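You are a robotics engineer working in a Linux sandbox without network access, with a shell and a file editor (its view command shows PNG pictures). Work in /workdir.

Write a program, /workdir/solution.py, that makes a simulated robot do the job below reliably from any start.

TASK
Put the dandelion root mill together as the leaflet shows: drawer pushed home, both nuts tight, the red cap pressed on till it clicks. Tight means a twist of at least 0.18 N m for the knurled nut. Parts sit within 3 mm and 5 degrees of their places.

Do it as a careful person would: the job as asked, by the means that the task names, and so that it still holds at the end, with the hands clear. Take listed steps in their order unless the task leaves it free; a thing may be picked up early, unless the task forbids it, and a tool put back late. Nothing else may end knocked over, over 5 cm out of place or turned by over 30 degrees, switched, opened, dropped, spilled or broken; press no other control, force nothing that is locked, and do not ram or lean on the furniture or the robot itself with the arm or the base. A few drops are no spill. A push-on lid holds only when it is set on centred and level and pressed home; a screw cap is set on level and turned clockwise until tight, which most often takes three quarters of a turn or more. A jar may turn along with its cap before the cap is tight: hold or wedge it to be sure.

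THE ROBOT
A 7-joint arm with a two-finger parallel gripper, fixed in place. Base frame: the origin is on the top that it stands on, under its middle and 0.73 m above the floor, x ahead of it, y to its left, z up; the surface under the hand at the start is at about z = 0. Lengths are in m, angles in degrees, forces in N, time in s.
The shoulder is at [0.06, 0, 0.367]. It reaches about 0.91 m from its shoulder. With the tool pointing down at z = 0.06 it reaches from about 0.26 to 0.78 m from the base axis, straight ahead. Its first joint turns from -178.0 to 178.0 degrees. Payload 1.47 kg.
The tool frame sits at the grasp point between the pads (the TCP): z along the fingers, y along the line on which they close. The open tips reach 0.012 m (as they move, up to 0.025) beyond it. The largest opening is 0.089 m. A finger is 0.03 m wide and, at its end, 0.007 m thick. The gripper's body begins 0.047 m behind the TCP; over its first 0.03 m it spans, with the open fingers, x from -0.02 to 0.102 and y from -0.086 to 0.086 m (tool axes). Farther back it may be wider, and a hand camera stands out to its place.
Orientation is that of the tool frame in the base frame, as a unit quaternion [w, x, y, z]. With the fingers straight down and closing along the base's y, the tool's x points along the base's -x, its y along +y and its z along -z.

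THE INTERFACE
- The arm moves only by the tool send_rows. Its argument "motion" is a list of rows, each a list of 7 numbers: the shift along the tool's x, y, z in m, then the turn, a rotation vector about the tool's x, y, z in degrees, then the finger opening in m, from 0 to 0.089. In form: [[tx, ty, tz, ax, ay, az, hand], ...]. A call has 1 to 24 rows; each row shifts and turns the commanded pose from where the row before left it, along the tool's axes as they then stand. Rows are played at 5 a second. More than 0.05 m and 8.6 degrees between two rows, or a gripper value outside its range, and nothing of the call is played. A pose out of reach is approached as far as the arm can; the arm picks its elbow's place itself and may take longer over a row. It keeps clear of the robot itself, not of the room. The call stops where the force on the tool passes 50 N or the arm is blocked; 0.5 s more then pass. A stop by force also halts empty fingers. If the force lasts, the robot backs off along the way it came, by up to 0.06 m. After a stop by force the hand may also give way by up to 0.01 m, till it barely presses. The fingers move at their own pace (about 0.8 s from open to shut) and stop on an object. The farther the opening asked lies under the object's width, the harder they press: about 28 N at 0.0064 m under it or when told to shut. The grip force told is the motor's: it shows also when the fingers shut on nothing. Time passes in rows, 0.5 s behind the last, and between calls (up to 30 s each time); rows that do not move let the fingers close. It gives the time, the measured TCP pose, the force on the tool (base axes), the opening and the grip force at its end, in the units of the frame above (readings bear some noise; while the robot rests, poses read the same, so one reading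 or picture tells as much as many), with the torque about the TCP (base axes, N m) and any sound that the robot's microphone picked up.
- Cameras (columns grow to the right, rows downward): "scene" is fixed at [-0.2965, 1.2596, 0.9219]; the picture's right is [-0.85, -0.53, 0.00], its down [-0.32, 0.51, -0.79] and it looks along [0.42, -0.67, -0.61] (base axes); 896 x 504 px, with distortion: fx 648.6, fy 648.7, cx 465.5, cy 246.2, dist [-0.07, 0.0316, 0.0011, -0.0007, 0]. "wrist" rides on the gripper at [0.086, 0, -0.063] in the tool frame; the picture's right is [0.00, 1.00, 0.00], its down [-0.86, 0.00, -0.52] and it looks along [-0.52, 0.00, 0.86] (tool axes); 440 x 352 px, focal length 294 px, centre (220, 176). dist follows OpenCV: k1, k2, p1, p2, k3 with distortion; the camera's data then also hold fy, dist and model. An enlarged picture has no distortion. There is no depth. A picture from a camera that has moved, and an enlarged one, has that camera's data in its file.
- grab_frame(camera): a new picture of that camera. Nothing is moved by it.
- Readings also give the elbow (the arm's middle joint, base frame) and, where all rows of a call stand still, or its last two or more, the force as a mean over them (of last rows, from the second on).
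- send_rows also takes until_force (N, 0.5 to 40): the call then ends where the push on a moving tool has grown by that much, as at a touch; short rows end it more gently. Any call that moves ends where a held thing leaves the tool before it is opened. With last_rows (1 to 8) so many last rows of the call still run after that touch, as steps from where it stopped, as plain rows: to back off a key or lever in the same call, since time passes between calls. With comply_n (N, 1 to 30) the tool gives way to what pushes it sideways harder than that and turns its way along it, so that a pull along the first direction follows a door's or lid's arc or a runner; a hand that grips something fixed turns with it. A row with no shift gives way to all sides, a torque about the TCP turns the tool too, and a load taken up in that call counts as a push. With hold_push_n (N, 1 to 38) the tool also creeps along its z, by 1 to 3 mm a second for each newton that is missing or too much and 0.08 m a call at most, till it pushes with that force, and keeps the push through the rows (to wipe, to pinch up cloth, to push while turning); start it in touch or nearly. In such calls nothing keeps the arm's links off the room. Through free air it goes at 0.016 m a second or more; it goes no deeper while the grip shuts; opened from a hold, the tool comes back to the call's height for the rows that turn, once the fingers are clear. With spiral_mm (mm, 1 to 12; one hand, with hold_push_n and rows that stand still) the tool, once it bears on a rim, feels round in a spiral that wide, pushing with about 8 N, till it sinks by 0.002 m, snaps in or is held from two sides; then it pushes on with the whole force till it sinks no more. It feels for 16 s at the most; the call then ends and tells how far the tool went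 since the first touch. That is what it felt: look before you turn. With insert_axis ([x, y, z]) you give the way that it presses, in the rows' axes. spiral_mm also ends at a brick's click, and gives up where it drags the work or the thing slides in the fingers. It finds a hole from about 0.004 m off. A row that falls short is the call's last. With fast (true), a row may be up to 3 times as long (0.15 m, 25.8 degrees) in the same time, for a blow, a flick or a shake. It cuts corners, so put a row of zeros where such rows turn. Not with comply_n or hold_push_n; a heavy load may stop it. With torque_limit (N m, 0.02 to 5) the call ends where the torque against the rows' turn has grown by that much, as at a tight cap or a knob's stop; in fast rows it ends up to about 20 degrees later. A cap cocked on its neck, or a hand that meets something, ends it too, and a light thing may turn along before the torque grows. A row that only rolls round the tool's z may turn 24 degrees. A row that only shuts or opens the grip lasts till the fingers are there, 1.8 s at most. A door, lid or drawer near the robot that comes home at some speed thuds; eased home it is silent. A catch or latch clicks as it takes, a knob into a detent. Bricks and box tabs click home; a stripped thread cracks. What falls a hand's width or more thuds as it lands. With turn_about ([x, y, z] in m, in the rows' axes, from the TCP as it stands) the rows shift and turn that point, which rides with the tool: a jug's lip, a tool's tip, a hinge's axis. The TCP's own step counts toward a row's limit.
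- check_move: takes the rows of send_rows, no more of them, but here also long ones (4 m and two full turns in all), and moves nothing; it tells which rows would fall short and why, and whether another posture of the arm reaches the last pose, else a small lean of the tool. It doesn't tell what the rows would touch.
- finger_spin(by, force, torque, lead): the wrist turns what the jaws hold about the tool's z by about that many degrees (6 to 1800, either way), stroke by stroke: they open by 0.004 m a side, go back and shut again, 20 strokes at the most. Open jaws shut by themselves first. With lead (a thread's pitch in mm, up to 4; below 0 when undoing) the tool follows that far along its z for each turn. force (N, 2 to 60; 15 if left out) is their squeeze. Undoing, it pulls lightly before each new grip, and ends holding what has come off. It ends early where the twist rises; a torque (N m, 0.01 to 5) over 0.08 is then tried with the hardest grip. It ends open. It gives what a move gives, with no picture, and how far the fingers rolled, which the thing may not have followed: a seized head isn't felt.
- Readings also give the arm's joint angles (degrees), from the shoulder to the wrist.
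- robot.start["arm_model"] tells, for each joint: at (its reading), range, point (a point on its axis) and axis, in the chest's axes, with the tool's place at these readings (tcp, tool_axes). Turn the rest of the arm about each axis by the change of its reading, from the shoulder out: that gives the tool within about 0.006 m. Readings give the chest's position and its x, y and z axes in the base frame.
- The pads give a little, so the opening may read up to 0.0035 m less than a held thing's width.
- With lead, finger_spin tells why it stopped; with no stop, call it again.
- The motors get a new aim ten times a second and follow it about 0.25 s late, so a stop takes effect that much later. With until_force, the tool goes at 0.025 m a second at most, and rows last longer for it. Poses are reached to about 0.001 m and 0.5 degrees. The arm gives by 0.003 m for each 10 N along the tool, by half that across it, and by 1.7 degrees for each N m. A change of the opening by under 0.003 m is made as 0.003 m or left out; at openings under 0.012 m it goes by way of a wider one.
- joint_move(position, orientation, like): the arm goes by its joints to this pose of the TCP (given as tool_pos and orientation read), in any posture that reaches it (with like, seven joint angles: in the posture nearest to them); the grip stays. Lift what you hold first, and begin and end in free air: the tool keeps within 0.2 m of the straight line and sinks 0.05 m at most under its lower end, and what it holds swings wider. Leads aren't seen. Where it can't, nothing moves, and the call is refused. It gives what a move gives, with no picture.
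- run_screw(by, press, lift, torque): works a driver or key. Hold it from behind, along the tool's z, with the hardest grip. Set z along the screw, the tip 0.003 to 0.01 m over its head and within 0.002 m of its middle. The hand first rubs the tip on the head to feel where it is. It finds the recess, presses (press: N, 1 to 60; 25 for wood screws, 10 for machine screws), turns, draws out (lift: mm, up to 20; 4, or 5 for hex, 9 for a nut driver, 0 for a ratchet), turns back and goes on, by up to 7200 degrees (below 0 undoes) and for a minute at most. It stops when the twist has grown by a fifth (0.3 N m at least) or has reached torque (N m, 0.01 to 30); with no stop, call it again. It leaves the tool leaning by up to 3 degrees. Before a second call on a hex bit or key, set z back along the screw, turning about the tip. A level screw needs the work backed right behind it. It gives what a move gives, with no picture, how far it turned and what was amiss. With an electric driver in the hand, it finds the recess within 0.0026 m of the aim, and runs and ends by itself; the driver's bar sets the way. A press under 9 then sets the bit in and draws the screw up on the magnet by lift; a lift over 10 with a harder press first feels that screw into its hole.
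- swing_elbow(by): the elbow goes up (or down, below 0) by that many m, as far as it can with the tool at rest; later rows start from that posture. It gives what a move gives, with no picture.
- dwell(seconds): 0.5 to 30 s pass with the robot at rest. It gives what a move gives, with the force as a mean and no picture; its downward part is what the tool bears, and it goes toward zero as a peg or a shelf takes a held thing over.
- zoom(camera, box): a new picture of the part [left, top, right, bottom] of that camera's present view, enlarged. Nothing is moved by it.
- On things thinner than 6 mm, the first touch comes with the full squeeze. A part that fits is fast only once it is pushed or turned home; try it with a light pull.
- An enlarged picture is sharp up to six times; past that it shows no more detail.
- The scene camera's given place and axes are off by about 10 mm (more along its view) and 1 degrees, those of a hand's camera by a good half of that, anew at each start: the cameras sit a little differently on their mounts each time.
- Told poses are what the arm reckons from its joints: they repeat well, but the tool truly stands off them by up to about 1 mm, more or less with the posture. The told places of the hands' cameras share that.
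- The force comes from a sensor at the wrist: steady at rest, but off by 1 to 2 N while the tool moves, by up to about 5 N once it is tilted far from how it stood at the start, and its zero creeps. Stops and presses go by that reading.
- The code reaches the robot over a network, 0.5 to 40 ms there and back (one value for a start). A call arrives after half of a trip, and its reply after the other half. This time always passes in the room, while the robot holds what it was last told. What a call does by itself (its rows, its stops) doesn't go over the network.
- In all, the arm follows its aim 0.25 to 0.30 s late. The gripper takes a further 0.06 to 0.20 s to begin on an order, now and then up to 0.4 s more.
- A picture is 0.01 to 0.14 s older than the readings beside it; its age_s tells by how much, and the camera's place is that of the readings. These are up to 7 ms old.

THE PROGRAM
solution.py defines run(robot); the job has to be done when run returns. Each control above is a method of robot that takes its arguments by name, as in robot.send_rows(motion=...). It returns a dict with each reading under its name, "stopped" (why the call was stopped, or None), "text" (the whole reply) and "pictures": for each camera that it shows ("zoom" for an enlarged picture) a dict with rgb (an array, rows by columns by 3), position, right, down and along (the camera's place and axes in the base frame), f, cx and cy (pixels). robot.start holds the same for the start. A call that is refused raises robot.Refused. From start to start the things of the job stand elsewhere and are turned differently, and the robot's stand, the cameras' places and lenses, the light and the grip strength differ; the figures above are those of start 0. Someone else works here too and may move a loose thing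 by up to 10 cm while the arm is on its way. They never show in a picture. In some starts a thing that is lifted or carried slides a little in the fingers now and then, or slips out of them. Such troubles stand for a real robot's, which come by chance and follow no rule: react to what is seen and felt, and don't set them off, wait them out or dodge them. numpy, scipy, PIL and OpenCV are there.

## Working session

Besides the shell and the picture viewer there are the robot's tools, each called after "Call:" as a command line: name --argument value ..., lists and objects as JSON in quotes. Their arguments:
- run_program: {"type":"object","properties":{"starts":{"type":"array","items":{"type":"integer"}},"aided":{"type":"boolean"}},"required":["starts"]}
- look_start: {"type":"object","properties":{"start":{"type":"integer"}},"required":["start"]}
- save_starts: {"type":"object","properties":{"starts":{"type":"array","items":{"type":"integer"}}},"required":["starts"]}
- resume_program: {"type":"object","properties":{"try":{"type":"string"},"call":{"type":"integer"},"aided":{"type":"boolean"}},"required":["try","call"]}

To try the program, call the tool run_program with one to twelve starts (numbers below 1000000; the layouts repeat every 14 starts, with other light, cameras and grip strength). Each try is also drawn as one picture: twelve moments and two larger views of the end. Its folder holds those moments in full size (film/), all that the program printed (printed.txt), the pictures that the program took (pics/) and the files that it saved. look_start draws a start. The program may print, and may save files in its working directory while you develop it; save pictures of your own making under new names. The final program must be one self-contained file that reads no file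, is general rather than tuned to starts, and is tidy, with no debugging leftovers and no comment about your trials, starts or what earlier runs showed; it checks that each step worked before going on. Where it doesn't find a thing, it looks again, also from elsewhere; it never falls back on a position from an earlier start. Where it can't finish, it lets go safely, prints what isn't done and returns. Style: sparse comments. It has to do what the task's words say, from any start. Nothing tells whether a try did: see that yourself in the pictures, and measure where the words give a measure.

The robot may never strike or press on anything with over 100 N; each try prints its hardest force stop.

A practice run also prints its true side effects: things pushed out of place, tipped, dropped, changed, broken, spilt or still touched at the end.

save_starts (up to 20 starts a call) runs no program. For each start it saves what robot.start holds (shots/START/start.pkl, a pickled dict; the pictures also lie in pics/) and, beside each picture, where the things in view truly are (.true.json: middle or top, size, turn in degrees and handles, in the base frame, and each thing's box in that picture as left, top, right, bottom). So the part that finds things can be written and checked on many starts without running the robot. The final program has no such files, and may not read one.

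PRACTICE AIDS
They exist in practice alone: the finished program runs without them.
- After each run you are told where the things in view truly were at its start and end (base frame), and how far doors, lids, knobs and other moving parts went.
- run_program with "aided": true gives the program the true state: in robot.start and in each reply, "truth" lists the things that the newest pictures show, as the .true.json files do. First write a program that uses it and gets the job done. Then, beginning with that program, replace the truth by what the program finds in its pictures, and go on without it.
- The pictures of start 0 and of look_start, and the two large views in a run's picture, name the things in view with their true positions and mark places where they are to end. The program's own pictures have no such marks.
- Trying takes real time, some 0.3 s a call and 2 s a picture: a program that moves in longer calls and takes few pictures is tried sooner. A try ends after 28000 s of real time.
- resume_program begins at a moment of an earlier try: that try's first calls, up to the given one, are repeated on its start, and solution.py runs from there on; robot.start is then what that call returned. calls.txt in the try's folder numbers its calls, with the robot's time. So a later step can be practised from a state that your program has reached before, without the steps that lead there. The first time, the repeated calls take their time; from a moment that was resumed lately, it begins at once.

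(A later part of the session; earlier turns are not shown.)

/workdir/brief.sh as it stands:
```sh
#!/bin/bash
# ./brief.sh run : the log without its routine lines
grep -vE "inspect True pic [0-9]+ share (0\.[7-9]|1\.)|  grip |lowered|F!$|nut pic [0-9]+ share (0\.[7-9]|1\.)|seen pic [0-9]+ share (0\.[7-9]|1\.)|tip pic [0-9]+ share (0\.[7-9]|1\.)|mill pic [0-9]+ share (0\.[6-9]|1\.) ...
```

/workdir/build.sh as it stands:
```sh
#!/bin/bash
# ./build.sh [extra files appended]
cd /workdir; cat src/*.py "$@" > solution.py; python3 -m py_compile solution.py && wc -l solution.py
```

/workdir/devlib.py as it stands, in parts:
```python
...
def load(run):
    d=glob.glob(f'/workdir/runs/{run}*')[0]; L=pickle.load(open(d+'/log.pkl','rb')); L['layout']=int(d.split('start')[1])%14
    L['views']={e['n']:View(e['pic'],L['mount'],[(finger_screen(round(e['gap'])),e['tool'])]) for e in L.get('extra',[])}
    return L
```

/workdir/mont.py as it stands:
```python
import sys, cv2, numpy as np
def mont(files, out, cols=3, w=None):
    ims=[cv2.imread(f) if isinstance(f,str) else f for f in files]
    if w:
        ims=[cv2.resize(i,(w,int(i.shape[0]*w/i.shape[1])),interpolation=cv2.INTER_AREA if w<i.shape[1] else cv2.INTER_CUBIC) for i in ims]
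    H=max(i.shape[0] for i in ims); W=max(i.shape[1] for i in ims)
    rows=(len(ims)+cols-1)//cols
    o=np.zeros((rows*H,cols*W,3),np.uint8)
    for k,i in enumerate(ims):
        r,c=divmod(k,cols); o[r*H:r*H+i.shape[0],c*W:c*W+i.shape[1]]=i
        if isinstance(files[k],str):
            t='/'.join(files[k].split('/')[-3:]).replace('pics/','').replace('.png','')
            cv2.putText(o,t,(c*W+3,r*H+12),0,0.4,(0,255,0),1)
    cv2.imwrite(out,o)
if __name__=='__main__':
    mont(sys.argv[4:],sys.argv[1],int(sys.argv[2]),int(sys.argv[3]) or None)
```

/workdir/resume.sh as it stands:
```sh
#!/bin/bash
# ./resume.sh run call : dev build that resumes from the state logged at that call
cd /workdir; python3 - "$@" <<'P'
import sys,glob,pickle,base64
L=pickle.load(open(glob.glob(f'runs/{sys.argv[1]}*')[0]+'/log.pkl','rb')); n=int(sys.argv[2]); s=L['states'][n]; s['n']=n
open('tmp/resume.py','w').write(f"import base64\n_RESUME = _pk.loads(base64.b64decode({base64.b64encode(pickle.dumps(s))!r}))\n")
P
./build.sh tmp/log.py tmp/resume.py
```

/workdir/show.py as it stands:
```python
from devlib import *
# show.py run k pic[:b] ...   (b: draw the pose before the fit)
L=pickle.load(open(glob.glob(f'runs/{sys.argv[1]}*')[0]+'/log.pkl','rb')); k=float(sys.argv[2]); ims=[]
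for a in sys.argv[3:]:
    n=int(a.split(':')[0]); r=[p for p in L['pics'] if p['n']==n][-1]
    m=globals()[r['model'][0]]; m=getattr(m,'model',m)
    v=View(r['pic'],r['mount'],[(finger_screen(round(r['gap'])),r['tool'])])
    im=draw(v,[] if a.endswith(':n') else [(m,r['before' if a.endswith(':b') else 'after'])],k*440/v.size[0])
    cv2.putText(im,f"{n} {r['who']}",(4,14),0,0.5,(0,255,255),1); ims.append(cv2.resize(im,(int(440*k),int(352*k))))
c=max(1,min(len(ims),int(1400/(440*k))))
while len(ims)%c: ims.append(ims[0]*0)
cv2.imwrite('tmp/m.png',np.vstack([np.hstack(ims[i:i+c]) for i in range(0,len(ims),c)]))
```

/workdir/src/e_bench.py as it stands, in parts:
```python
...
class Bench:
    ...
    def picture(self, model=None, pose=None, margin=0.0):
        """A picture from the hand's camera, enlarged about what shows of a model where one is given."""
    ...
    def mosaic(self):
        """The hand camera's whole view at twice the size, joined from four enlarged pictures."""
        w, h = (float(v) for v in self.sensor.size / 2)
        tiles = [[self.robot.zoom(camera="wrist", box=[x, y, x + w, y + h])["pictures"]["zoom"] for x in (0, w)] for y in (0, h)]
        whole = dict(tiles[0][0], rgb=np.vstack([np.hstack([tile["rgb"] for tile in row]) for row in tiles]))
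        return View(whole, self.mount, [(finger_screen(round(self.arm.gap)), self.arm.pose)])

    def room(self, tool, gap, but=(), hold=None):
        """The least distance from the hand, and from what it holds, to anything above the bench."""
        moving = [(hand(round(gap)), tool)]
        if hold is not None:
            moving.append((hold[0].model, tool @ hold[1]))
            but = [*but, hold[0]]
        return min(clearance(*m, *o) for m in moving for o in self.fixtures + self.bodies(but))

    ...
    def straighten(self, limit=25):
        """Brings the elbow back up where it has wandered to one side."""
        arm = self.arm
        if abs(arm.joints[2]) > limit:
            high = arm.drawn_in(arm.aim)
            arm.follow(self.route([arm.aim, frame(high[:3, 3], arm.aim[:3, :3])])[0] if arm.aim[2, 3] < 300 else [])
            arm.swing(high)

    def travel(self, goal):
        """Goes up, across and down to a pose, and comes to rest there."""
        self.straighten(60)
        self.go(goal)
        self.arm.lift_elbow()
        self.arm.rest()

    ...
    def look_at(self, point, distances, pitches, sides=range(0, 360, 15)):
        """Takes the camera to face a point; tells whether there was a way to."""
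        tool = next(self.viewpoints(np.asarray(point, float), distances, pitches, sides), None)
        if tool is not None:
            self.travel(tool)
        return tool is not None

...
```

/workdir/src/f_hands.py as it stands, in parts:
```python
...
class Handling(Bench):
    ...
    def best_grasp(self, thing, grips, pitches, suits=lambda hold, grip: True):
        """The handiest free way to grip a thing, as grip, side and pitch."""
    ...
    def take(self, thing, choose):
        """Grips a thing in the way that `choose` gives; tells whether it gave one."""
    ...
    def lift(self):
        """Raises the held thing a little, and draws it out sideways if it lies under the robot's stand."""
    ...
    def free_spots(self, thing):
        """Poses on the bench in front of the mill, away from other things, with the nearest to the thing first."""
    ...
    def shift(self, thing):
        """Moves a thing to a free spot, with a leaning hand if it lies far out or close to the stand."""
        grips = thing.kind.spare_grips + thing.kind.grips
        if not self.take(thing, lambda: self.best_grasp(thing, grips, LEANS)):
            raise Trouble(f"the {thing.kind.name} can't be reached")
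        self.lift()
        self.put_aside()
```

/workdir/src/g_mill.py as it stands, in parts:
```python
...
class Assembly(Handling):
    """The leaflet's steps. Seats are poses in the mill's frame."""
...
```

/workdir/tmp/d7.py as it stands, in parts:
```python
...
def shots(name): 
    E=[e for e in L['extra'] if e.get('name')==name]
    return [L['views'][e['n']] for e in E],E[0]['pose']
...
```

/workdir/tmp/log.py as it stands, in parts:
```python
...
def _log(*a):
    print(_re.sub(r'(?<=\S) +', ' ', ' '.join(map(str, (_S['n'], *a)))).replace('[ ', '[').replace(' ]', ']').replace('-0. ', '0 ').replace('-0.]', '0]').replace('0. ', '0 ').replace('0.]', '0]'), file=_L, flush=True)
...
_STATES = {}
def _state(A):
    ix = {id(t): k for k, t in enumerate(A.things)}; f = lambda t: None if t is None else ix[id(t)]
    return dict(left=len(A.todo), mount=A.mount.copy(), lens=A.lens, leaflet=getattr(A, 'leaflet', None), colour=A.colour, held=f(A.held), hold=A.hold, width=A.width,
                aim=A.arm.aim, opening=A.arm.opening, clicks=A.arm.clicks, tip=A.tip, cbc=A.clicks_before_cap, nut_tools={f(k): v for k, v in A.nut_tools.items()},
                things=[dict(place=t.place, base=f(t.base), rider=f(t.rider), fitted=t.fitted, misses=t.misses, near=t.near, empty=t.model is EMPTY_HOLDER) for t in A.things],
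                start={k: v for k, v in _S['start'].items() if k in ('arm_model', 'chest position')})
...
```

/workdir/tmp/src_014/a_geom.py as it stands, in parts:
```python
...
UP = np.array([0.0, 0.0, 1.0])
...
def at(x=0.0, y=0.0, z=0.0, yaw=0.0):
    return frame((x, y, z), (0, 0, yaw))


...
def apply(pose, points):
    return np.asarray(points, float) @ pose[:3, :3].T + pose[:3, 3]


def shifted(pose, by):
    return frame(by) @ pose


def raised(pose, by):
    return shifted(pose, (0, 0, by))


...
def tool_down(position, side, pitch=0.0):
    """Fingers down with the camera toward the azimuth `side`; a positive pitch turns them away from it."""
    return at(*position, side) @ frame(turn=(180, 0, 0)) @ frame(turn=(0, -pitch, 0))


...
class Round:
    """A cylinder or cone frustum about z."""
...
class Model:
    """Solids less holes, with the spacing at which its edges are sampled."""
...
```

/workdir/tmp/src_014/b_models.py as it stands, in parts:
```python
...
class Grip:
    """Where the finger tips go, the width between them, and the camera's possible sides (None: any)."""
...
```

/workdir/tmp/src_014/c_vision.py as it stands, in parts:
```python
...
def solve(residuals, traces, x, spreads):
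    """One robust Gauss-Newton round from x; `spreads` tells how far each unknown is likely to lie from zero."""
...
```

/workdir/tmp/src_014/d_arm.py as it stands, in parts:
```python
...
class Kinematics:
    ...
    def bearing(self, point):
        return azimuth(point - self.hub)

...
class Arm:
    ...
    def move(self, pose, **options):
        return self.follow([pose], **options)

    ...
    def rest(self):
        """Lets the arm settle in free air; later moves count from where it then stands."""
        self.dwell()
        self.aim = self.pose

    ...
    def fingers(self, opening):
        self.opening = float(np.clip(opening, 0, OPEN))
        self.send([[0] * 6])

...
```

View /workdir/tmp/m1.png

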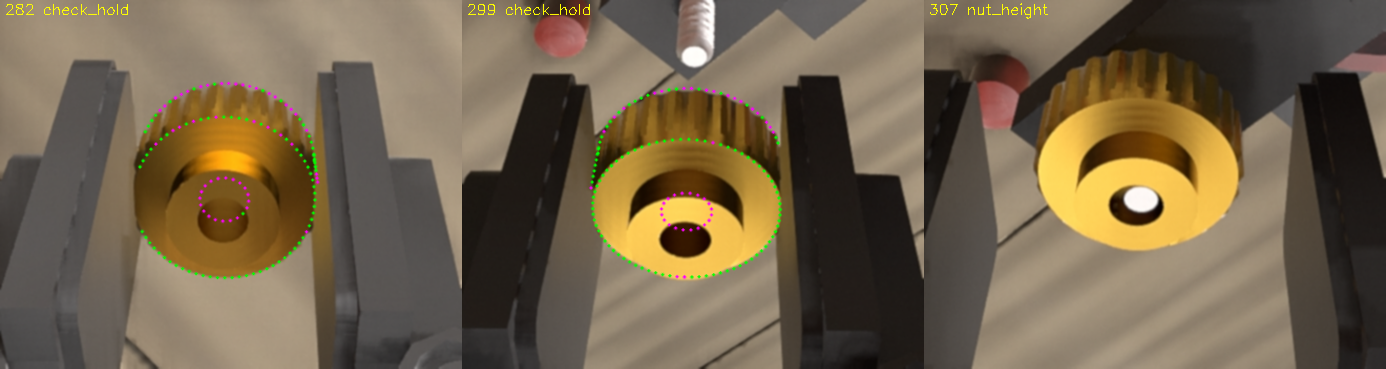

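```bash
cd /workdir && ./py show.py 015_start25 1.05 342 356 && python3 - <<'E'
import cv2,pickle,numpy as np
a=cv2.imread('/workdir/tmp/m.png')
L=pickle.load(open('/workdir/runs/015_start24/log.pkl','rb'))
e=[x for x in L['extra'] if x['n']>330][0]; print(e['n'])
b=cv2.resize(e['pic']['rgb'][:,:,::-1],(462,369),interpolation=cv2.INTER_AREA)
cv2.imwrite('/workdir/tmp/m1.png',np.hstack([a,b]))
E
for s in 21 22 23 26 27; do echo "#### $s"; ./brief.sh 015_start$s 180 | grep -vE "elbow|==|grip|finger by|  (send_r[0-9]*|dwell) (until|m=)|find$|found$|put_aside" | tail -n +2 | head -24; done
```

```text
337
#### 21
68 mill pic 68 share 0.00 [0 0 0] yaw -0.0 lean 0.0
80 send_r13 until=25 m=[0.1 -92.3 48.7] F=[0.4 -6.2 3.5] Tz=0.01 g=0.0 
81 dwell m=[0.1 -92.3 48.7] F=[0.3 -6.4 3.6] Tz=0.04 g=0.0 
191 send_r14 m=[15.2 -167.2 102.8] F=[-0.3 -0.3 -0.2] Tz=0.01 g=17.5 stopped in row 5: the held thing left the tool; the commanded pose is now the measured one
191 TROUBLE the arm didn't get where it was sent (stopped in row 5: the held thing left the tool; the commanded pose is now the measured one)
191 recover
199 found ('nut', '[12.4 -220.4 0.6] yaw -5.8 lean 0.0')
227 shift nut
330 hold True pic 330 share 0.90 [-0.4 -2. 27.8] turn [0 -4.7 -0.5] gap 22.0 q [4.8 55.2]
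332 tip pic 332 share 0.00 [0.2 0.9 66.] yaw -0.1 lean 0.0
337 send_r1 torqu=0.6 m=[-1.6 -0.4 191.7] F=[-0.3 0.3 0] Tz=0.03 g=22.0 
368 send_r1 m=[1.1 1.6 222.3] F=[-1.4 -0.2 4.2] Tz=0.03 g=0.0 
369 send_r1 m=[0.9 1.7 222.3] F=[-2.2 -1.4 9.3] Tz=0.03 g=0.0 
370 send_r1 m=[0.9 1.8 222.2] F=[-3.3 -3.1 13.4] Tz=0.03 g=0.0 
371 send_r1 m=[0.8 1.9 222.1] F=[-4. -3.9 18.4] Tz=0.03 g=0.0 
372 send_r1 m=[0.8 1.9 222.] F=[-4.1 -4.1 21.6] Tz=0.03 g=0.0 
373 send_r1 m=[0.5 1.6 220.8] F=[-4.4 -4.7 24.6] Tz=0.02 g=0.0 heard: snap
378 end t 1022.2 real 1201
#### 22
55 inspect True pic 55 share 0.62 [0 0.4 -0.2] [0 0 0]
83 send_r21 until=38.4 m=[0.4 -93.5 47.1] F=[-3.6 -31.4 10] Tz=0.07 g=0.0 
84 dwell m=[0.4 -93.5 47.1] F=[-3.5 -31.4 9.8] Tz=0.07 g=0.0 
278 shift crank
317 send_r1 torqu=0.6 m=[2.6 -0.2 190.7] F=[-0.7 0.1 0.3] Tz=0.0 g=22.0 
351 send_r1 m=[0.2 1.1 221.9] F=[-0.7 -0.8 3.9] Tz=0.0 g=0.0 
352 send_r1 m=[0.3 1.2 221.8] F=[-1.7 -2.3 8.9] Tz=0.0 g=0.0 
353 send_r1 m=[0.3 1.3 221.7] F=[-3.1 -3.6 12.8] Tz=-0.01 g=0.0 
354 send_r1 m=[0.4 1.2 221.6] F=[-4.4 -4. 17.2] Tz=-0.01 g=0.0 
355 send_r1 m=[0.3 1.3 221.5] F=[-4. -4.8 20.1] Tz=-0.01 g=0.0 
356 send_r1 m=[-0.1 0.9 220.9] F=[-4.7 -4.6 23.1] Tz=-0.01 g=0.0 heard: snap
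361 end t 1063.1 real 1285
#### 23
100 shift drawer
125 recover
130 inspect False pic 130 nofit [0 0 0] [0 0 0]
137 found ('drawer', '[225.4 -385.7 0.1] yaw 5.8 lean 0.0')
141 inspect True pic 141 share 0.69 [0 0.1 0.1] [0 0 0]
164 send_r14 until=14.9 m=[0.7 -91.7 48.9] F=[-0.8 -13.8 5.2] Tz=0.03 g=0.0 
165 dwell m=[0.7 -91.7 48.9] F=[-0.8 -13.9 5.3] Tz=0.03 g=0.0 
287 shift nut
309 inspect True pic 309 share 0.49 [-4. 0.2 0.6] [0 0 0]
319 TROUBLE the nut has slid in the fingers
319 recover
410 tip pic 410 share 0.00 [0.1 -0.6 65.9] yaw -0.8 lean 0.0
415 send_r1 torqu=0.6 m=[2.1 0.9 190.9] F=[-0.4 -0.1 0.5] Tz=0.02 g=22.0 
441 send_r1 hold_=9,spira=4 m=[0.8 -1.9 208.2] F=[-0.4 -0.3 1.2] Tz=0.02 g=18.0 went: [-0.0012, -0.0025, -0.0003] | SANK
451 send_r1 m=[2.3 1. 221.2] F=[-0.9 -0.4 5.6] Tz=0.02 g=0.0 
452 send_r1 m=[2.7 1.2 221.2] F=[-2.2 -1.3 9.] Tz=0.02 g=0.0 
453 send_r1 m=[2.5 1.5 221.1] F=[-1.9 -1.9 12.3] Tz=0.02 g=0.0 
454 send_r1 m=[2.6 1.5 220.9] F=[-4.1 -2.4 17.5] Tz=0.02 g=0.0 
455 send_r1 m=[2.6 1.6 220.9] F=[-4.3 -3.9 21.3] Tz=0.02 g=0.0 
456 send_r1 m=[2.6 1.6 220.9] F=[-4.6 -4.1 24.4] Tz=0.02 g=0.0 
457 send_r1 m=[2.1 1.2 219.9] F=[-6. -4.7 28.3] Tz=0.02 g=0.0 heard: snap
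462 end t 1041.4 real 1227
#### 26
64 mill pic 64 share 0.00 [0 0 0] yaw -0.0 lean 0.0
178 shift nut
324 send_r1 torqu=0.6 m=[0.1 1.2 190.9] F=[-0.8 -0.8 0.1] Tz=-0.01 g=22.1 
349 send_r7 until=8 m=[2.3 1.3 207.6] F=[-2.1 -2.2 4.1] Tz=-0.01 g=18.0 
350 dwell m=[2.3 1.3 207.6] F=[-1.9 -1.9 4.1] Tz=-0.01 g=18.0 
351 send_r1 m=[2.3 1.3 207.7] F=[-1.7 -1.5 2.8] Tz=-0.01 g=18.0 
360 send_r1 m=[3.5 -0.1 222.3] F=[-1.6 -1.6 3.6] Tz=-0.01 g=0.0 
361 send_r1 m=[3.4 0.1 222.] F=[-2.7 -3.1 9.] Tz=-0.01 g=0.0 
362 send_r1 m=[3. -0.1 221.2] F=[-3.2 -4.9 11.2] Tz=-0.01 g=0.0 heard: snap
367 end t 1152.1 real 1373
#### 27
81 send_r22 until=37.8 m=[1.1 -93.7 49.1] F=[-2.5 -30.9 13.1] Tz=0.06 g=0.0 
82 dwell m=[1.1 -93.7 49.1] F=[-2.4 -30.9 13.3] Tz=0.06 g=0.0 
152 shift bridge
305 shift crank
337 tip pic 337 share 0.00 [0.1 0.4 66.2] yaw -0.2 lean 0.0
341 send_r1 until=4 m=[0.9 0 191.1] F=[-1.4 -0.7 4.4] Tz=0.01 g=22.0 
342 dwell m=[1. 0 191.1] F=[-1.1 -0.7 4.5] Tz=0.01 g=22.0 
344 send_r1 torqu=0.6 m=[0.3 -0.9 191.1] F=[0 0.2 2.7] Tz=0.0 g=22.0 
368 send_r7 until=8 m=[2.4 0.6 207.7] F=[-2. -2.6 5.7] Tz=0.01 g=17.9 
369 dwell m=[2.4 0.6 207.7] F=[-2.1 -2.5 5.8] Tz=0.0 g=17.9 
380 send_r1 m=[0.5 0.3 222.2] F=[-1.2 -1.7 3.7] Tz=0.01 g=0.0 
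381 send_r1 m=[0.6 0.5 222.1] F=[-3.7 -4.1 9.3] Tz=0.0 g=0.0 
382 send_r1 m=[0.4 0.4 222.1] F=[-3.5 -4.2 12.2] Tz=0.0 g=0.0 
383 send_r1 m=[0.3 0.4 221.9] F=[-3.7 -4.4 16.7] Tz=0.01 g=0.0 
384 send_r1 m=[0.3 0.3 221.9] F=[-4.2 -3.6 19.3] Tz=0.0 g=0.0 
385 send_r1 m=[0 0.3 221.5] F=[-4.2 -4.9 23.6] Tz=0.0 g=0.0 
386 send_r1 m=[-0.2 0.3 220.6] F=[-6.2 -5.7 26.2] Tz=0.0 g=0.0 heard: snap
391 end t 1190.7 real 1405
```

View /workdir/tmp/m1.png

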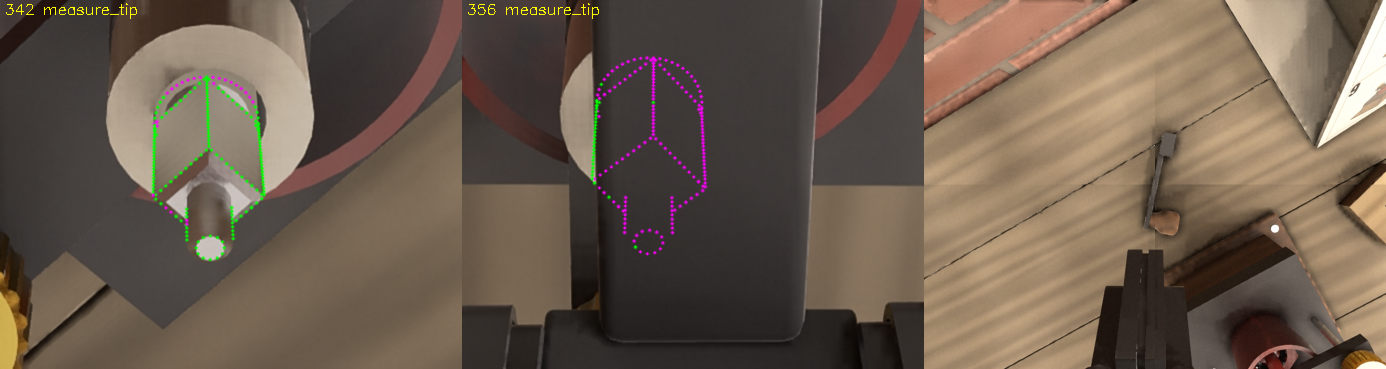

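```bash
cd /workdir && cat > solution.py <<'E'
def run(robot):
    for cam in ("wrist","scene"):
        r = robot.grab_frame(camera=cam)
    t = r["truth"]
    for x in (t["things"] if isinstance(t, dict) else t):
        if any(k in x["name"] for k in ("crank","cap","spindle","bridge","collar","nut","mill","burr","drawer")):
            print({k: v for k, v in x.items() if k != "box"})
    if isinstance(t, dict): print({k: v for k, v in t.items() if k != "things"})
E
tail -2 runs/015_start26/calls.txt; python3 - <<'E'
import cv2
a=cv2.imread('/workdir/runs/015_start26/film.png'); print(a.shape)
h=a.shape[0]; cv2.imwrite('/workdir/tmp/m1.png',a[int(h*0.55):])
E
```

```text
366 1150.9 s zoom
367 1152.1 s send_rows
(1000, 1280, 3)
```

View /workdir/tmp/m1.png

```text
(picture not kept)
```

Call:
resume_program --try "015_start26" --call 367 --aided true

```text
start 26: the program ran to its end; ended at 1152 s after 2 calls; force stops 0; side effects: none; picture: runs/016_start26/film.png
truly, at the start (base frame, m): grounds drawer middle [0.07, 0.446, 0.024], turned -109.0 degrees; ring burr middle [0.499, 0.216, 0.011], turned 161.0 degrees; burr spindle middle [0.451, 0.399, 0.073], turned 2.0 degrees; mill hopper middle [0.195, 0.409, 0.023], turned -12.0 degrees; bearing bridge middle [0.62, 0.213, 0.01], turned -36.0 degrees; spacer collar middle [0.329, 0.157, 0.008], turned 59.0 degrees; mill crank middle [0.559, 0.374, 0.017], turned 130.0 degrees; knurled nut middle [0.713, 0.344, 0.008], turned 156.0 degrees; knurled nut middle [0.343, 0.213, 0.008], turned 17.0 degrees; spindle cap middle [0.046, 0.286, 0.009], turned 92.0 degrees; spindle holder middle [0.451, 0.399, 0.01], turned 2.0 degrees; mill leaflet middle [0.635, 0.583, 0.133], turned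 3.0 degrees
truly, at the end (base frame, m): grounds drawer middle [0.319, 0.353, 0.034], turned 0.0 degrees; ring burr middle [0.321, 0.372, 0.085], turned 180.0 degrees; burr spindle middle [0.321, 0.372, 0.127], turned 91.0 degrees; mill hopper middle [0.32, 0.371, 0.105], turned 18.0 degrees; bearing bridge middle [0.321, 0.372, 0.138], turned 0.0 degrees; spacer collar middle [0.322, 0.372, 0.156], turned 90.0 degrees; mill crank middle [0.363, 0.373, 0.178], turned 1.0 degrees; knurled nut middle [0.273, 0.372, 0.144], turned -104.0 degrees; knurled nut middle [0.367, 0.372, 0.144], turned -10.0 degrees; spindle cap middle [0.323, 0.372, 0.188], turned 60.0 degrees; spindle holder middle [0.451, 0.398, 0.01], turned 2.0 degrees; mill leaflet middle [0.635, 0.583, 0.133], turned 3.0 degrees
{'name': 'grounds drawer', 'centre': [0.319, 0.353, 0.034], 'size': [0.1, 0.118, 0.048], 'yaw': 0.0, 'tilt': 0, 'foot_top_z': [0.01, 0.058]}
{'name': 'ring burr', 'centre': [0.321, 0.372, 0.085], 'size': [0.04, 0.046, 0.021], 'yaw': 180.0, 'tilt': 0, 'foot_top_z': [0.074, 0.095]}
{'name': 'burr spindle', 'centre': [0.321, 0.372, 0.127], 'size': [0.025, 0.025, 0.121], 'yaw': 91.0, 'tilt': 1, 'foot_top_z': [0.066, 0.188]}
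{'name': 'mill hopper', 'centre': [0.32, 0.371, 0.105], 'size': [0.06, 0.058, 0.046], 'yaw': 18.0, 'tilt': 0, 'foot_top_z': [0.082, 0.128]}
{'name': 'bearing bridge', 'centre': [0.321, 0.372, 0.138], 'size': [0.12, 0.022, 0.02], 'yaw': 0.0, 'tilt': 0, 'foot_top_z': [0.128, 0.148]}
{'name': 'spacer collar', 'centre': [0.322, 0.372, 0.156], 'size': [0.02, 0.02, 0.016], 'yaw': 90.0, 'tilt': 2, 'foot_top_z': [0.148, 0.164]}
{'name': 'mill crank', 'centre': [0.363, 0.373, 0.178], 'size': [0.101, 0.024, 0.034], 'yaw': 1.0, 'tilt': 5, 'foot_top_z': [0.156, 0.199]}
{'name': 'knurled nut', 'centre': [0.273, 0.372, 0.144], 'size': [0.026, 0.026, 0.015], 'yaw': -104.0, 'tilt': 0, 'foot_top_z': [0.136, 0.151]}
{'name': 'knurled nut', 'centre': [0.367, 0.372, 0.144], 'size': [0.026, 0.026, 0.015], 'yaw': -10.0, 'tilt': 0, 'foot_top_z': [0.136, 0.151]}
{'name': 'spindle cap', 'centre': [0.323, 0.372, 0.188], 'size': [0.018, 0.018, 0.017], 'yaw': 60.0, 'tilt': 1, 'foot_top_z': [0.179, 0.197]}
{'name': 'spindle holder', 'centre': [0.451, 0.398, 0.01], 'size': [0.06, 0.06, 0.02], 'yaw': 2.0, 'tilt': 0, 'foot_top_z': [0.0, 0.02]}
{'name': 'mill leaflet', 'centre': [0.635, 0.583, 0.133], 'size': [0.42, 0.193, 0.265], 'yaw': 3.0, 'tilt': 0, 'foot_top_z': [0.0, 0.265]}
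```

```bash
cd /workdir && cat runs/016_start26/calls.txt | tail -3; cat > tmp/topple.py <<'E'

def _topple(A):
    arm = A.arm; shots = []
    spots = iter([(-150, -270), (-40, -290), (70, -280), (-210, -170), (170, -230), (-90, -190), (40, -170), (-250, -60)])
    for thing in (A.hopper, A.burr, A.bridge, A.nuts[0], A.collar, A.cap, A.spindle):
        try:
            grips = [Grip((0, 0, 10), 21, (90, 270))] if thing is A.bridge else thing.kind.grips
            if not A.take(thing, lambda: A.best_grasp(thing, grips, (0,))):
                A.shift(thing); A.take(thing, lambda: A.best_grasp(thing, grips, (0,)))
            A.lift()
            best = None
            for pose in A.free_spots(thing):
                place = apply(pose, thing.model.middle) * (1, 1, 0)
                for side in range(0, 360, 30):
                    tool = tool_down(place + UP * (50 if thing in (A.hopper, A.spindle) else 42), side, -78)
                    tool = shifted(tool, (place - apply(tool @ A.hold, thing.model.middle)) * (1, 1, 0))
                    if all(arm.chain.solve(raised(tool, k)) is not None for k in (0, 120)) and A.room(tool, 60, hold=(thing, A.hold)) > 30:
                        best = tool; break
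                if best is not None: break
            A.travel(raised(best, 100)); arm.move(best, step=8, until_force=5)
            A.held = None; arm.fingers(A.width + 15); arm.move(raised(arm.aim @ at(z=-30), 120), step=15); arm.rest()
            thing.pose = at(*place); _log('toppled', thing.kind.name, place, arm.joints)
        except Exception: _log(_tb.format_exc())
    names = {'mill hopper': A.hopper, 'ring burr': A.burr, 'bearing bridge': A.bridge, 'knurled nut': A.nuts[0], 'spacer collar': A.collar, 'spindle cap': A.cap, 'burr spindle': A.spindle}
    A.straighten(); _STATES[_S['n']] = _pk.loads(_pk.dumps(_state(A))); _log('== toppled')
    def things(): t = _S['truth']; return t['things'] if isinstance(t, dict) else t
    for name, thing in names.items():
        near = thing.pose[:3, 3]; arm.fingers(0)
        A.look_at(near, (330, 380), (-25, -15, 0, 15)); v = A.mosaic(); A.picture()
        c = [t for t in things() if t['name'] == name]
        if not c: _log('not in view', name); continue
        t = min(c, key=lambda t: np.linalg.norm(np.array(t['centre']) * 1000 - near)); c = np.array(t['centre']) * 1000
        _log(name, {k: t[k] for k in ('centre', 'yaw', 'tilt', 'foot_top_z')}, 'off', c - near)
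        shots.append(dict(name=name, truth=t, far=True, pic=dict(v.picture), tool=arm.pose, gap=arm.gap))
        arm.fingers(60); b = arm.chain.bearing(c); ball = Model([Round(thing.model.radius + 8, 0, 20)])
        for turn, pitch in ((0, 0), (90, -30), (-100, 15)):
            if A.look_at(c, (190, 230), (pitch, 0), [b + turn + k for k in (0, 20, -20)]):
                v = A.picture(ball, at(*c[:2]), 8); shots.append(dict(name=name, truth=t, far=False, pic=dict(v.picture), tool=arm.pose, gap=arm.gap))
    _pk.dump(dict(shots=shots, mount=A.mount, colour=A.colour), open('lying.pkl', 'wb'))
_i2 = Assembly.__init__
def _i3(self, robot):
    _i2(self, robot); self.todo = self.todo[:2] + [('topple', lambda: _topple(self))]
Assembly.__init__ = _i3
E
./build.sh tmp/log.py tmp/topple.py
```

```text
367 1152.1 s send_rows
368 1152.1 s grab_frame
369 1152.2 s grab_frame
1785 solution.py
```

Call:
run_program --starts '[7,12]' --aided true

```text
start 7: the program ran to its end; ended at 458 s after 375 calls; force stops 0; side effects: none; picture: runs/017_start7/film.png
truly, at the start (base frame, m): grounds drawer middle [0.062, 0.287, 0.024], turned -170.0 degrees; ring burr middle [0.349, 0.207, 0.011], turned 81.0 degrees; burr spindle middle [0.469, 0.366, 0.073], turned 0.0 degrees; mill hopper middle [0.149, 0.503, 0.023], turned -126.0 degrees; bearing bridge middle [0.456, 0.253, 0.01], turned -70.0 degrees; spacer collar middle [0.208, 0.276, 0.008], turned -87.0 degrees; mill crank middle [0.574, 0.273, 0.017], turned 108.0 degrees; knurled nut middle [0.342, 0.554, 0.008], turned -20.0 degrees; knurled nut middle [0.337, 0.138, 0.008], turned 110.0 degrees; spindle cap middle [0.271, 0.485, 0.009], turned 126.0 degrees; spindle holder middle [0.469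, 0.366, 0.01], turned 0.0 degrees; mill leaflet middle [0.61, 0.591, 0.133], turned 0.0 degrees
truly, at the end (base frame, m): grounds drawer middle [0.062, 0.287, 0.024], turned -170.0 degrees; ring burr middle [0.364, 0.225, 0.011], turned 76.0 degrees; burr spindle middle [0.519, 0.188, 0.008], turned -171.0 degrees; mill hopper middle [0.531, 0.106, 0.03], turned -148.0 degrees; bearing bridge middle [0.29, 0.104, 0.011], turned -57.0 degrees; mill crank middle [0.574, 0.273, 0.017], turned 108.0 degrees; knurled nut middle [0.342, 0.554, 0.008], turned -20.0 degrees; knurled nut middle [0.331, 0.133, 0.01], turned 114.0 degrees; spindle cap middle [0.479, 0.419, 0.009], turned 143.0 degrees; spindle holder middle [0.469, 0.366, 0.01], turned 0.0 degrees
in run
    _run(spy)
    ~~~~^^^^^
  File "solution.py", line 1616, in run
    Assembly(robot).build()
    ~~~~~~~~~~~~~~~~~~~~~^^
  File "solution.py", line 1605, in build
    self.todo[0][1]()
    ~~~~~~~~~~~~~~~^^
  File "solution.py", line 1784, in <lambda>
    _i2(self, robot); self.todo = self.todo[:2] + [('topple', lambda: _topple(self))]
                                                                      ~~~~~~~^^^^^^
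  File "solution.py", line 1770, in _topple
    near = thing.pose[:3, 3]; arm.fingers(0)
           ~~~~~~~~~~^^^^^^^
TypeError: 'NoneType' object is not subscriptable

start 12: the program ran to its end; ended at 347 s after 213 calls; force stops 0; side effects: none; picture: runs/017_start12/film.png
truly, at the start (base frame, m): grounds drawer middle [0.07, 0.446, 0.024], turned -109.0 degrees; ring burr middle [0.499, 0.216, 0.011], turned 161.0 degrees; burr spindle middle [0.451, 0.399, 0.073], turned 2.0 degrees; mill hopper middle [0.195, 0.409, 0.023], turned -12.0 degrees; bearing bridge middle [0.62, 0.213, 0.01], turned -36.0 degrees; spacer collar middle [0.329, 0.158, 0.008], turned 59.0 degrees; mill crank middle [0.559, 0.374, 0.017], turned 130.0 degrees; knurled nut middle [0.712, 0.344, 0.008], turned 156.0 degrees; knurled nut middle [0.342, 0.213, 0.008], turned 17.0 degrees; spindle cap middle [0.046, 0.286, 0.009], turned 92.0 degrees; flower sign middle [-0.125, 0.415, 0.038], turned 0.0 degrees; lettuce sign middle [-0.125, 0.359, 0.038], turned 0.0 degrees; leaf sign middle [-0.185, 0.415, 0.038], turned 0.0 degrees; root sign middle [-0.185, 0.359, 0.038], turned 0.0 degrees; sign holder middle [-0.155, 0.387, 0.01], turned 0.0 degrees; lettuce heart middle [-0.12, 0.242, 0.014], turned 84.0 degrees
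truly, at the end (base frame, m): grounds drawer middle [0.07, 0.446, 0.024], turned -109.0 degrees; ring burr middle [0.499, 0.216, 0.011], turned 161.0 degrees; burr spindle middle [0.108, 0.356, 0.008], turned -142.0 degrees; mill hopper middle [0.569, 0.04, 0.023], turned -17.0 degrees; bearing bridge middle [0.554, 0.214, 0.011], turned 36.0 degrees; spacer collar middle [0.633, 0.058, 0.008], turned -85.0 degrees; mill crank middle [0.559, 0.374, 0.017], turned 130.0 degrees; knurled nut middle [0.712, 0.344, 0.008], turned 156.0 degrees; knurled nut middle [0.573, 0.102, 0.008], turned -44.0 degrees; spindle cap middle [0.5, 0.246, 0.009], turned 107.0 degrees; spindle holder middle [0.451, 0.399, 0.01], turned 2.0 degrees
in run
    _run(spy)
    ~~~~^^^^^
  File "solution.py", line 1616, in run
    Assembly(robot).build()
    ~~~~~~~~~~~~~~~~~~~~~^^
  File "solution.py", line 1605, in build
    self.todo[0][1]()
    ~~~~~~~~~~~~~~~^^
  File "solution.py", line 1784, in <lambda>
    _i2(self, robot); self.todo = self.todo[:2] + [('topple', lambda: _topple(self))]
                                                                      ~~~~~~~^^^^^^
  File "solution.py", line 1770, in _topple
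    near = thing.pose[:3, 3]; arm.fingers(0)
           ~~~~~~~~~~^^^^^^^
TypeError: 'NoneType' object is not subscriptable
```

```bash
cd /workdir && for s in 7 12; do echo "### $s"; grep -E "toppled|TROUBLE|Error|centre|not in|left the|shift|F!" runs/017_start$s/log.txt | cut -c1-190 | head -30; done; python3 - <<'E'
import cv2,numpy as np
ims=[cv2.imread(f'/workdir/runs/017_start{s}/film.png')[590:,640:] for s in (7,12)]
import glob
f=[cv2.imread(sorted(glob.glob(f'/workdir/runs/017_start{s}/film/*.png'))[-1]) for s in (7,12)]
cv2.imwrite('/workdir/tmp/m1.png',np.hstack([x[60:460,100:800] for x in f]))
E
```

```text
### 7
69 toppled hopper [530.1 122.2 0] [-43.4 76.3 50.6 69.7 11.2 98.6 -123.]
80 send_r13 m=[48.4 -151.3 340.2] F=[-0.2 0.3 -0.2] Tz=0.01 g=30.8 heard: thud | stopped in row 13: the held thing left the tool; the commanded pose is now the measured one
88 toppled ring burr [650 92. 0] [-7.8 61.3 -17.9 76. 80.1 103.4 -141.4]
    return shifted(pose, (0, 0, by))
  File "solution.py", line 47, in shifted
ValueError: matmul: Input operand 1 does not have enough dimensions (has 0, gufunc core with signature (n?,k),(k,m?)->(n?,m?) requires 1)
286 TROUBLE the arm didn't get where it was sent (out of reach)
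    return shifted(pose, (0, 0, by))
  File "solution.py", line 47, in shifted
ValueError: matmul: Input operand 1 does not have enough dimensions (has 0, gufunc core with signature (n?,k),(k,m?)->(n?,m?) requires 1)
    return shifted(pose, (0, 0, by))
  File "solution.py", line 47, in shifted
ValueError: matmul: Input operand 1 does not have enough dimensions (has 0, gufunc core with signature (n?,k),(k,m?)->(n?,m?) requires 1)
    return shifted(pose, (0, 0, by))
  File "solution.py", line 47, in shifted
ValueError: matmul: Input operand 1 does not have enough dimensions (has 0, gufunc core with signature (n?,k),(k,m?)->(n?,m?) requires 1)
315 == toppled
323 mill hopper {'centre': [0.53, 0.106, 0.029], 'yaw': -148.0, 'tilt': 90, 'foot_top_z': [-0.006, 0.065]} off [-0.1 -16.2 29.]
345 ring burr {'centre': [0.364, 0.225, 0.011], 'yaw': 76.0, 'tilt': 0, 'foot_top_z': [0.0, 0.021]} off [-286. 133. 11.]
364 bearing bridge {'centre': [0.29, 0.104, 0.011], 'yaw': -57.0, 'tilt': 90, 'foot_top_z': [0.0, 0.022]} off [-166.1 -150.2 11.2]
TypeError: 'NoneType' object is not subscriptable
### 12
59 send_r9 m=[225.5 -277.3 197.8] F=[1. -0.7 0.2] Tz=0.04 g=51.5 heard: thud | stopped in row 7: the held thing left the tool; the commanded pose is now the measured one
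59 TROUBLE the arm didn't get where it was sent (stopped in row 7: the held thing left the tool; the commanded pose is now the measured one)
<run_path>.Trouble: the arm didn't get where it was sent (stopped in row 7: the held thing left the tool; the commanded pose is now the measured one)
120 TROUBLE the ring burr couldn't be made out from close by
137 toppled bridge [559.9 211.2 0] [-18.6 68.1 22.9 65.9 39.5 98.4 -133.]
153 send_r13 until=5 m=[250.5 -266.6 55.4] F=[-0.2 -1.2 0] Tz=-0.11 g=25.3 F!
156 toppled nut [559.4 121.2 0] [-22. 68.5 15.9 60 39.9 109.1 -135.4]
174 toppled collar [649.3 90.7 0] [-24.1 59.5 7.6 77.6 62.7 90 -138.]
    return shifted(pose, (0, 0, by))
  File "solution.py", line 47, in shifted
ValueError: matmul: Input operand 1 does not have enough dimensions (has 0, gufunc core with signature (n?,k),(k,m?)->(n?,m?) requires 1)
    return shifted(pose, (0, 0, by))
  File "solution.py", line 47, in shifted
ValueError: matmul: Input operand 1 does not have enough dimensions (has 0, gufunc core with signature (n?,k),(k,m?)->(n?,m?) requires 1)
194 == toppled
202 mill hopper {'centre': [0.569, 0.04, 0.023], 'yaw': -17.0, 'tilt': 180, 'foot_top_z': [0.0, 0.046]} off [373.3 -369.8 22.5]
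TypeError: 'NoneType' object is not subscriptable
```

View /workdir/tmp/m1.png

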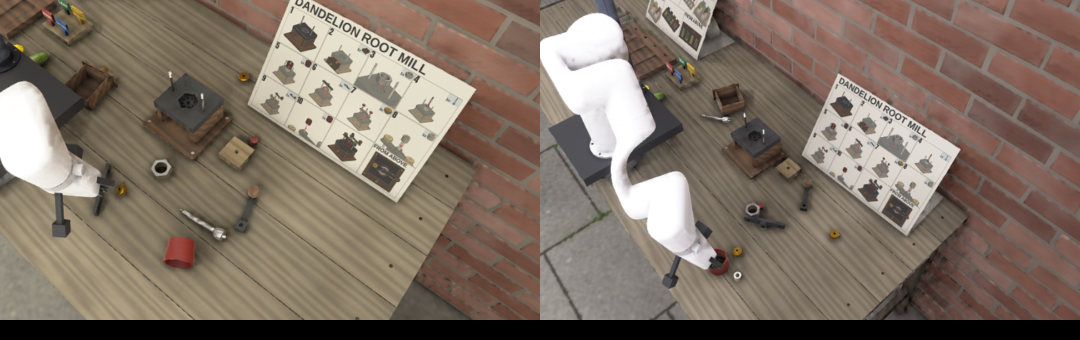

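```bash
cd /workdir && cat > tmp/photos.py <<'E'

def _photos(A):
    arm = A.arm; shots = []; A.held = None
    def things(): t = _S['truth']; return t['things'] if isinstance(t, dict) else t
    A.robot.grab_frame(camera='scene'); todo = [t for t in things() if t['tilt'] > 5]
    for t in things(): print(t['name'], t['centre'], t['yaw'], t['tilt']) if t['tilt'] > 5 or 'collar' in t['name'] or 'cap' in t['name'] else 0
    for th in A.loose: th.pose = None
    A.spindle.base = A.spindle; A.spindle.pose = None
    for t in todo:
        c = np.array(t['centre']) * 1000; r = max(t['size']) * 500
        arm.fingers(0); A.look_at(c * (1, 1, 0) + (25, -30, 0), (330, 380), (-25, -15, 0, 15)); v = A.mosaic()
        shots.append(dict(name=t['name'], truth=t, far=True, pic=dict(v.picture), tool=arm.pose, gap=arm.gap))
        arm.fingers(60); b = arm.chain.bearing(c); ball = Model([Round(r + 6, 0, 20)])
        for turn, pitch in ((0, 0), (90, -30), (-100, 15)):
            if A.look_at(c, (200, 240), (pitch, 0), [b + turn + k for k in (0, 20, -20)]):
                v = A.picture(ball, at(*c[:2]), 8); shots.append(dict(name=t['name'], truth=t, far=False, pic=dict(v.picture), tool=arm.pose, gap=arm.gap))
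    _pk.dump(dict(shots=shots, mount=A.mount, colour=A.colour), open('lying.pkl', 'wb'))
_i2 = Assembly.__init__
def _i3(self, robot):
    _i2(self, robot); self.todo = [('photos', lambda: _photos(self))]
Assembly.__init__ = _i3
E
sed -i 's#./build.sh tmp/log.py tmp/resume.py#./build.sh tmp/log.py tmp/resume.py "${@:3}"#' resume.sh; ./resume.sh 017_start7 315 tmp/photos.py
```

```text
1765 solution.py
```

Call:
resume_program --try "017_start7" --call 315 --aided true

```text
start 7: the program ran to its end; ended at 468 s after 64 calls; force stops 0; side effects: none; picture: runs/018_start7/film.png
truly, at the start (base frame, m): grounds drawer middle [0.062, 0.287, 0.024], turned -170.0 degrees; ring burr middle [0.349, 0.207, 0.011], turned 81.0 degrees; burr spindle middle [0.469, 0.366, 0.073], turned 0.0 degrees; mill hopper middle [0.149, 0.503, 0.023], turned -126.0 degrees; bearing bridge middle [0.456, 0.253, 0.01], turned -70.0 degrees; spacer collar middle [0.208, 0.276, 0.008], turned -87.0 degrees; mill crank middle [0.574, 0.273, 0.017], turned 108.0 degrees; knurled nut middle [0.342, 0.554, 0.008], turned -20.0 degrees; knurled nut middle [0.337, 0.138, 0.008], turned 110.0 degrees; spindle cap middle [0.271, 0.485, 0.009], turned 126.0 degrees; spindle holder middle [0.469, 0.366, 0.01], turned 0.0 degrees; mill leaflet middle [0.61, 0.591, 0.133], turned 0.0 degrees
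truly, at the end (base frame, m): grounds drawer middle [0.062, 0.287, 0.024], turned -170.0 degrees; ring burr middle [0.364, 0.225, 0.011], turned 76.0 degrees; burr spindle middle [0.349, -0.031, 0.008], turned 69.0 degrees; mill hopper middle [0.527, 0.12, 0.03], turned -126.0 degrees; bearing bridge middle [0.29, 0.104, 0.011], turned -57.0 degrees; mill crank middle [0.574, 0.273, 0.017], turned 108.0 degrees; knurled nut middle [0.342, 0.554, 0.008], turned -20.0 degrees; knurled nut middle [0.331, 0.133, 0.01], turned 114.0 degrees; spindle cap middle [0.479, 0.419, 0.009], turned 143.0 degrees; spindle holder middle [0.469, 0.366, 0.01], turned 0.0 degrees
mill hopper [0.53, 0.106, 0.029] -148.0 90
bearing bridge [0.29, 0.104, 0.011] -57.0 90
knurled nut [0.331, 0.133, 0.01] 114.0 39
spindle cap [0.479, 0.419, 0.009] 143.0 0
The mill is put together.
```

```bash
cd /workdir && ./resume.sh 017_start12 194 tmp/photos.py
```

```text
1765 solution.py
```

Call:
resume_program --try "017_start12" --call 194 --aided true

```text
start 12: the program ran to its end; ended at 422 s after 81 calls; force stops 0; side effects: none; picture: runs/019_start12/film.png
truly, at the start (base frame, m): grounds drawer middle [0.07, 0.446, 0.024], turned -109.0 degrees; ring burr middle [0.499, 0.216, 0.011], turned 161.0 degrees; burr spindle middle [0.451, 0.399, 0.073], turned 2.0 degrees; mill hopper middle [0.195, 0.409, 0.023], turned -12.0 degrees; bearing bridge middle [0.62, 0.213, 0.01], turned -36.0 degrees; spacer collar middle [0.329, 0.158, 0.008], turned 59.0 degrees; mill crank middle [0.559, 0.374, 0.017], turned 130.0 degrees; knurled nut middle [0.712, 0.344, 0.008], turned 156.0 degrees; knurled nut middle [0.342, 0.213, 0.008], turned 17.0 degrees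; spindle cap middle [0.046, 0.286, 0.009], turned 92.0 degrees; flower sign middle [-0.125, 0.415, 0.038], turned 0.0 degrees; lettuce sign middle [-0.125, 0.359, 0.038], turned 0.0 degrees; leaf sign middle [-0.185, 0.415, 0.038], turned 0.0 degrees; root sign middle [-0.185, 0.359, 0.038], turned 0.0 degrees; sign holder middle [-0.155, 0.387, 0.01], turned 0.0 degrees; lettuce heart middle [-0.12, 0.242, 0.014], turned 84.0 degrees
truly, at the end (base frame, m): grounds drawer middle [0.07, 0.446, 0.024], turned -109.0 degrees; ring burr middle [0.499, 0.216, 0.011], turned 161.0 degrees; burr spindle middle [0.602, -0.027, 0.008], turned 57.0 degrees; mill hopper middle [0.569, 0.041, 0.023], turned -17.0 degrees; bearing bridge middle [0.554, 0.214, 0.011], turned 36.0 degrees; spacer collar middle [0.633, 0.058, 0.008], turned -85.0 degrees; mill crank middle [0.559, 0.374, 0.017], turned 130.0 degrees; knurled nut middle [0.712, 0.344, 0.008], turned 156.0 degrees; knurled nut middle [0.573, 0.102, 0.008], turned -44.0 degrees; spindle cap middle [0.5, 0.246, 0.009], turned 107.0 degrees
mill hopper [0.569, 0.04, 0.023] -17.0 180
bearing bridge [0.554, 0.214, 0.011] 36.0 90
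spacer collar [0.633, 0.058, 0.008] -85.0 180
knurled nut [0.573, 0.102, 0.008] -44.0 180
spindle cap [0.5, 0.246, 0.009] 107.0 0
The mill is put together.
```

```bash
cd /workdir && cat > tmp/l1.py <<'E'
from devlib import *
ims=[]
for run in ('018_start7','019_start12'):
    D=pickle.load(open(f'runs/{run}/lying.pkl','rb'))
    for s in D['shots']:
        if not s['far']: ims.append(cv2.resize(s['pic']['rgb'][:,:,::-1],(230,184),interpolation=cv2.INTER_AREA))
while len(ims)%6: ims.append(ims[0]*0)
cv2.imwrite('tmp/m.png',np.vstack([np.hstack(ims[i:i+6]) for i in range(0,len(ims),6)]))
E
./py tmp/l1.py
```

```text
(no output)
```

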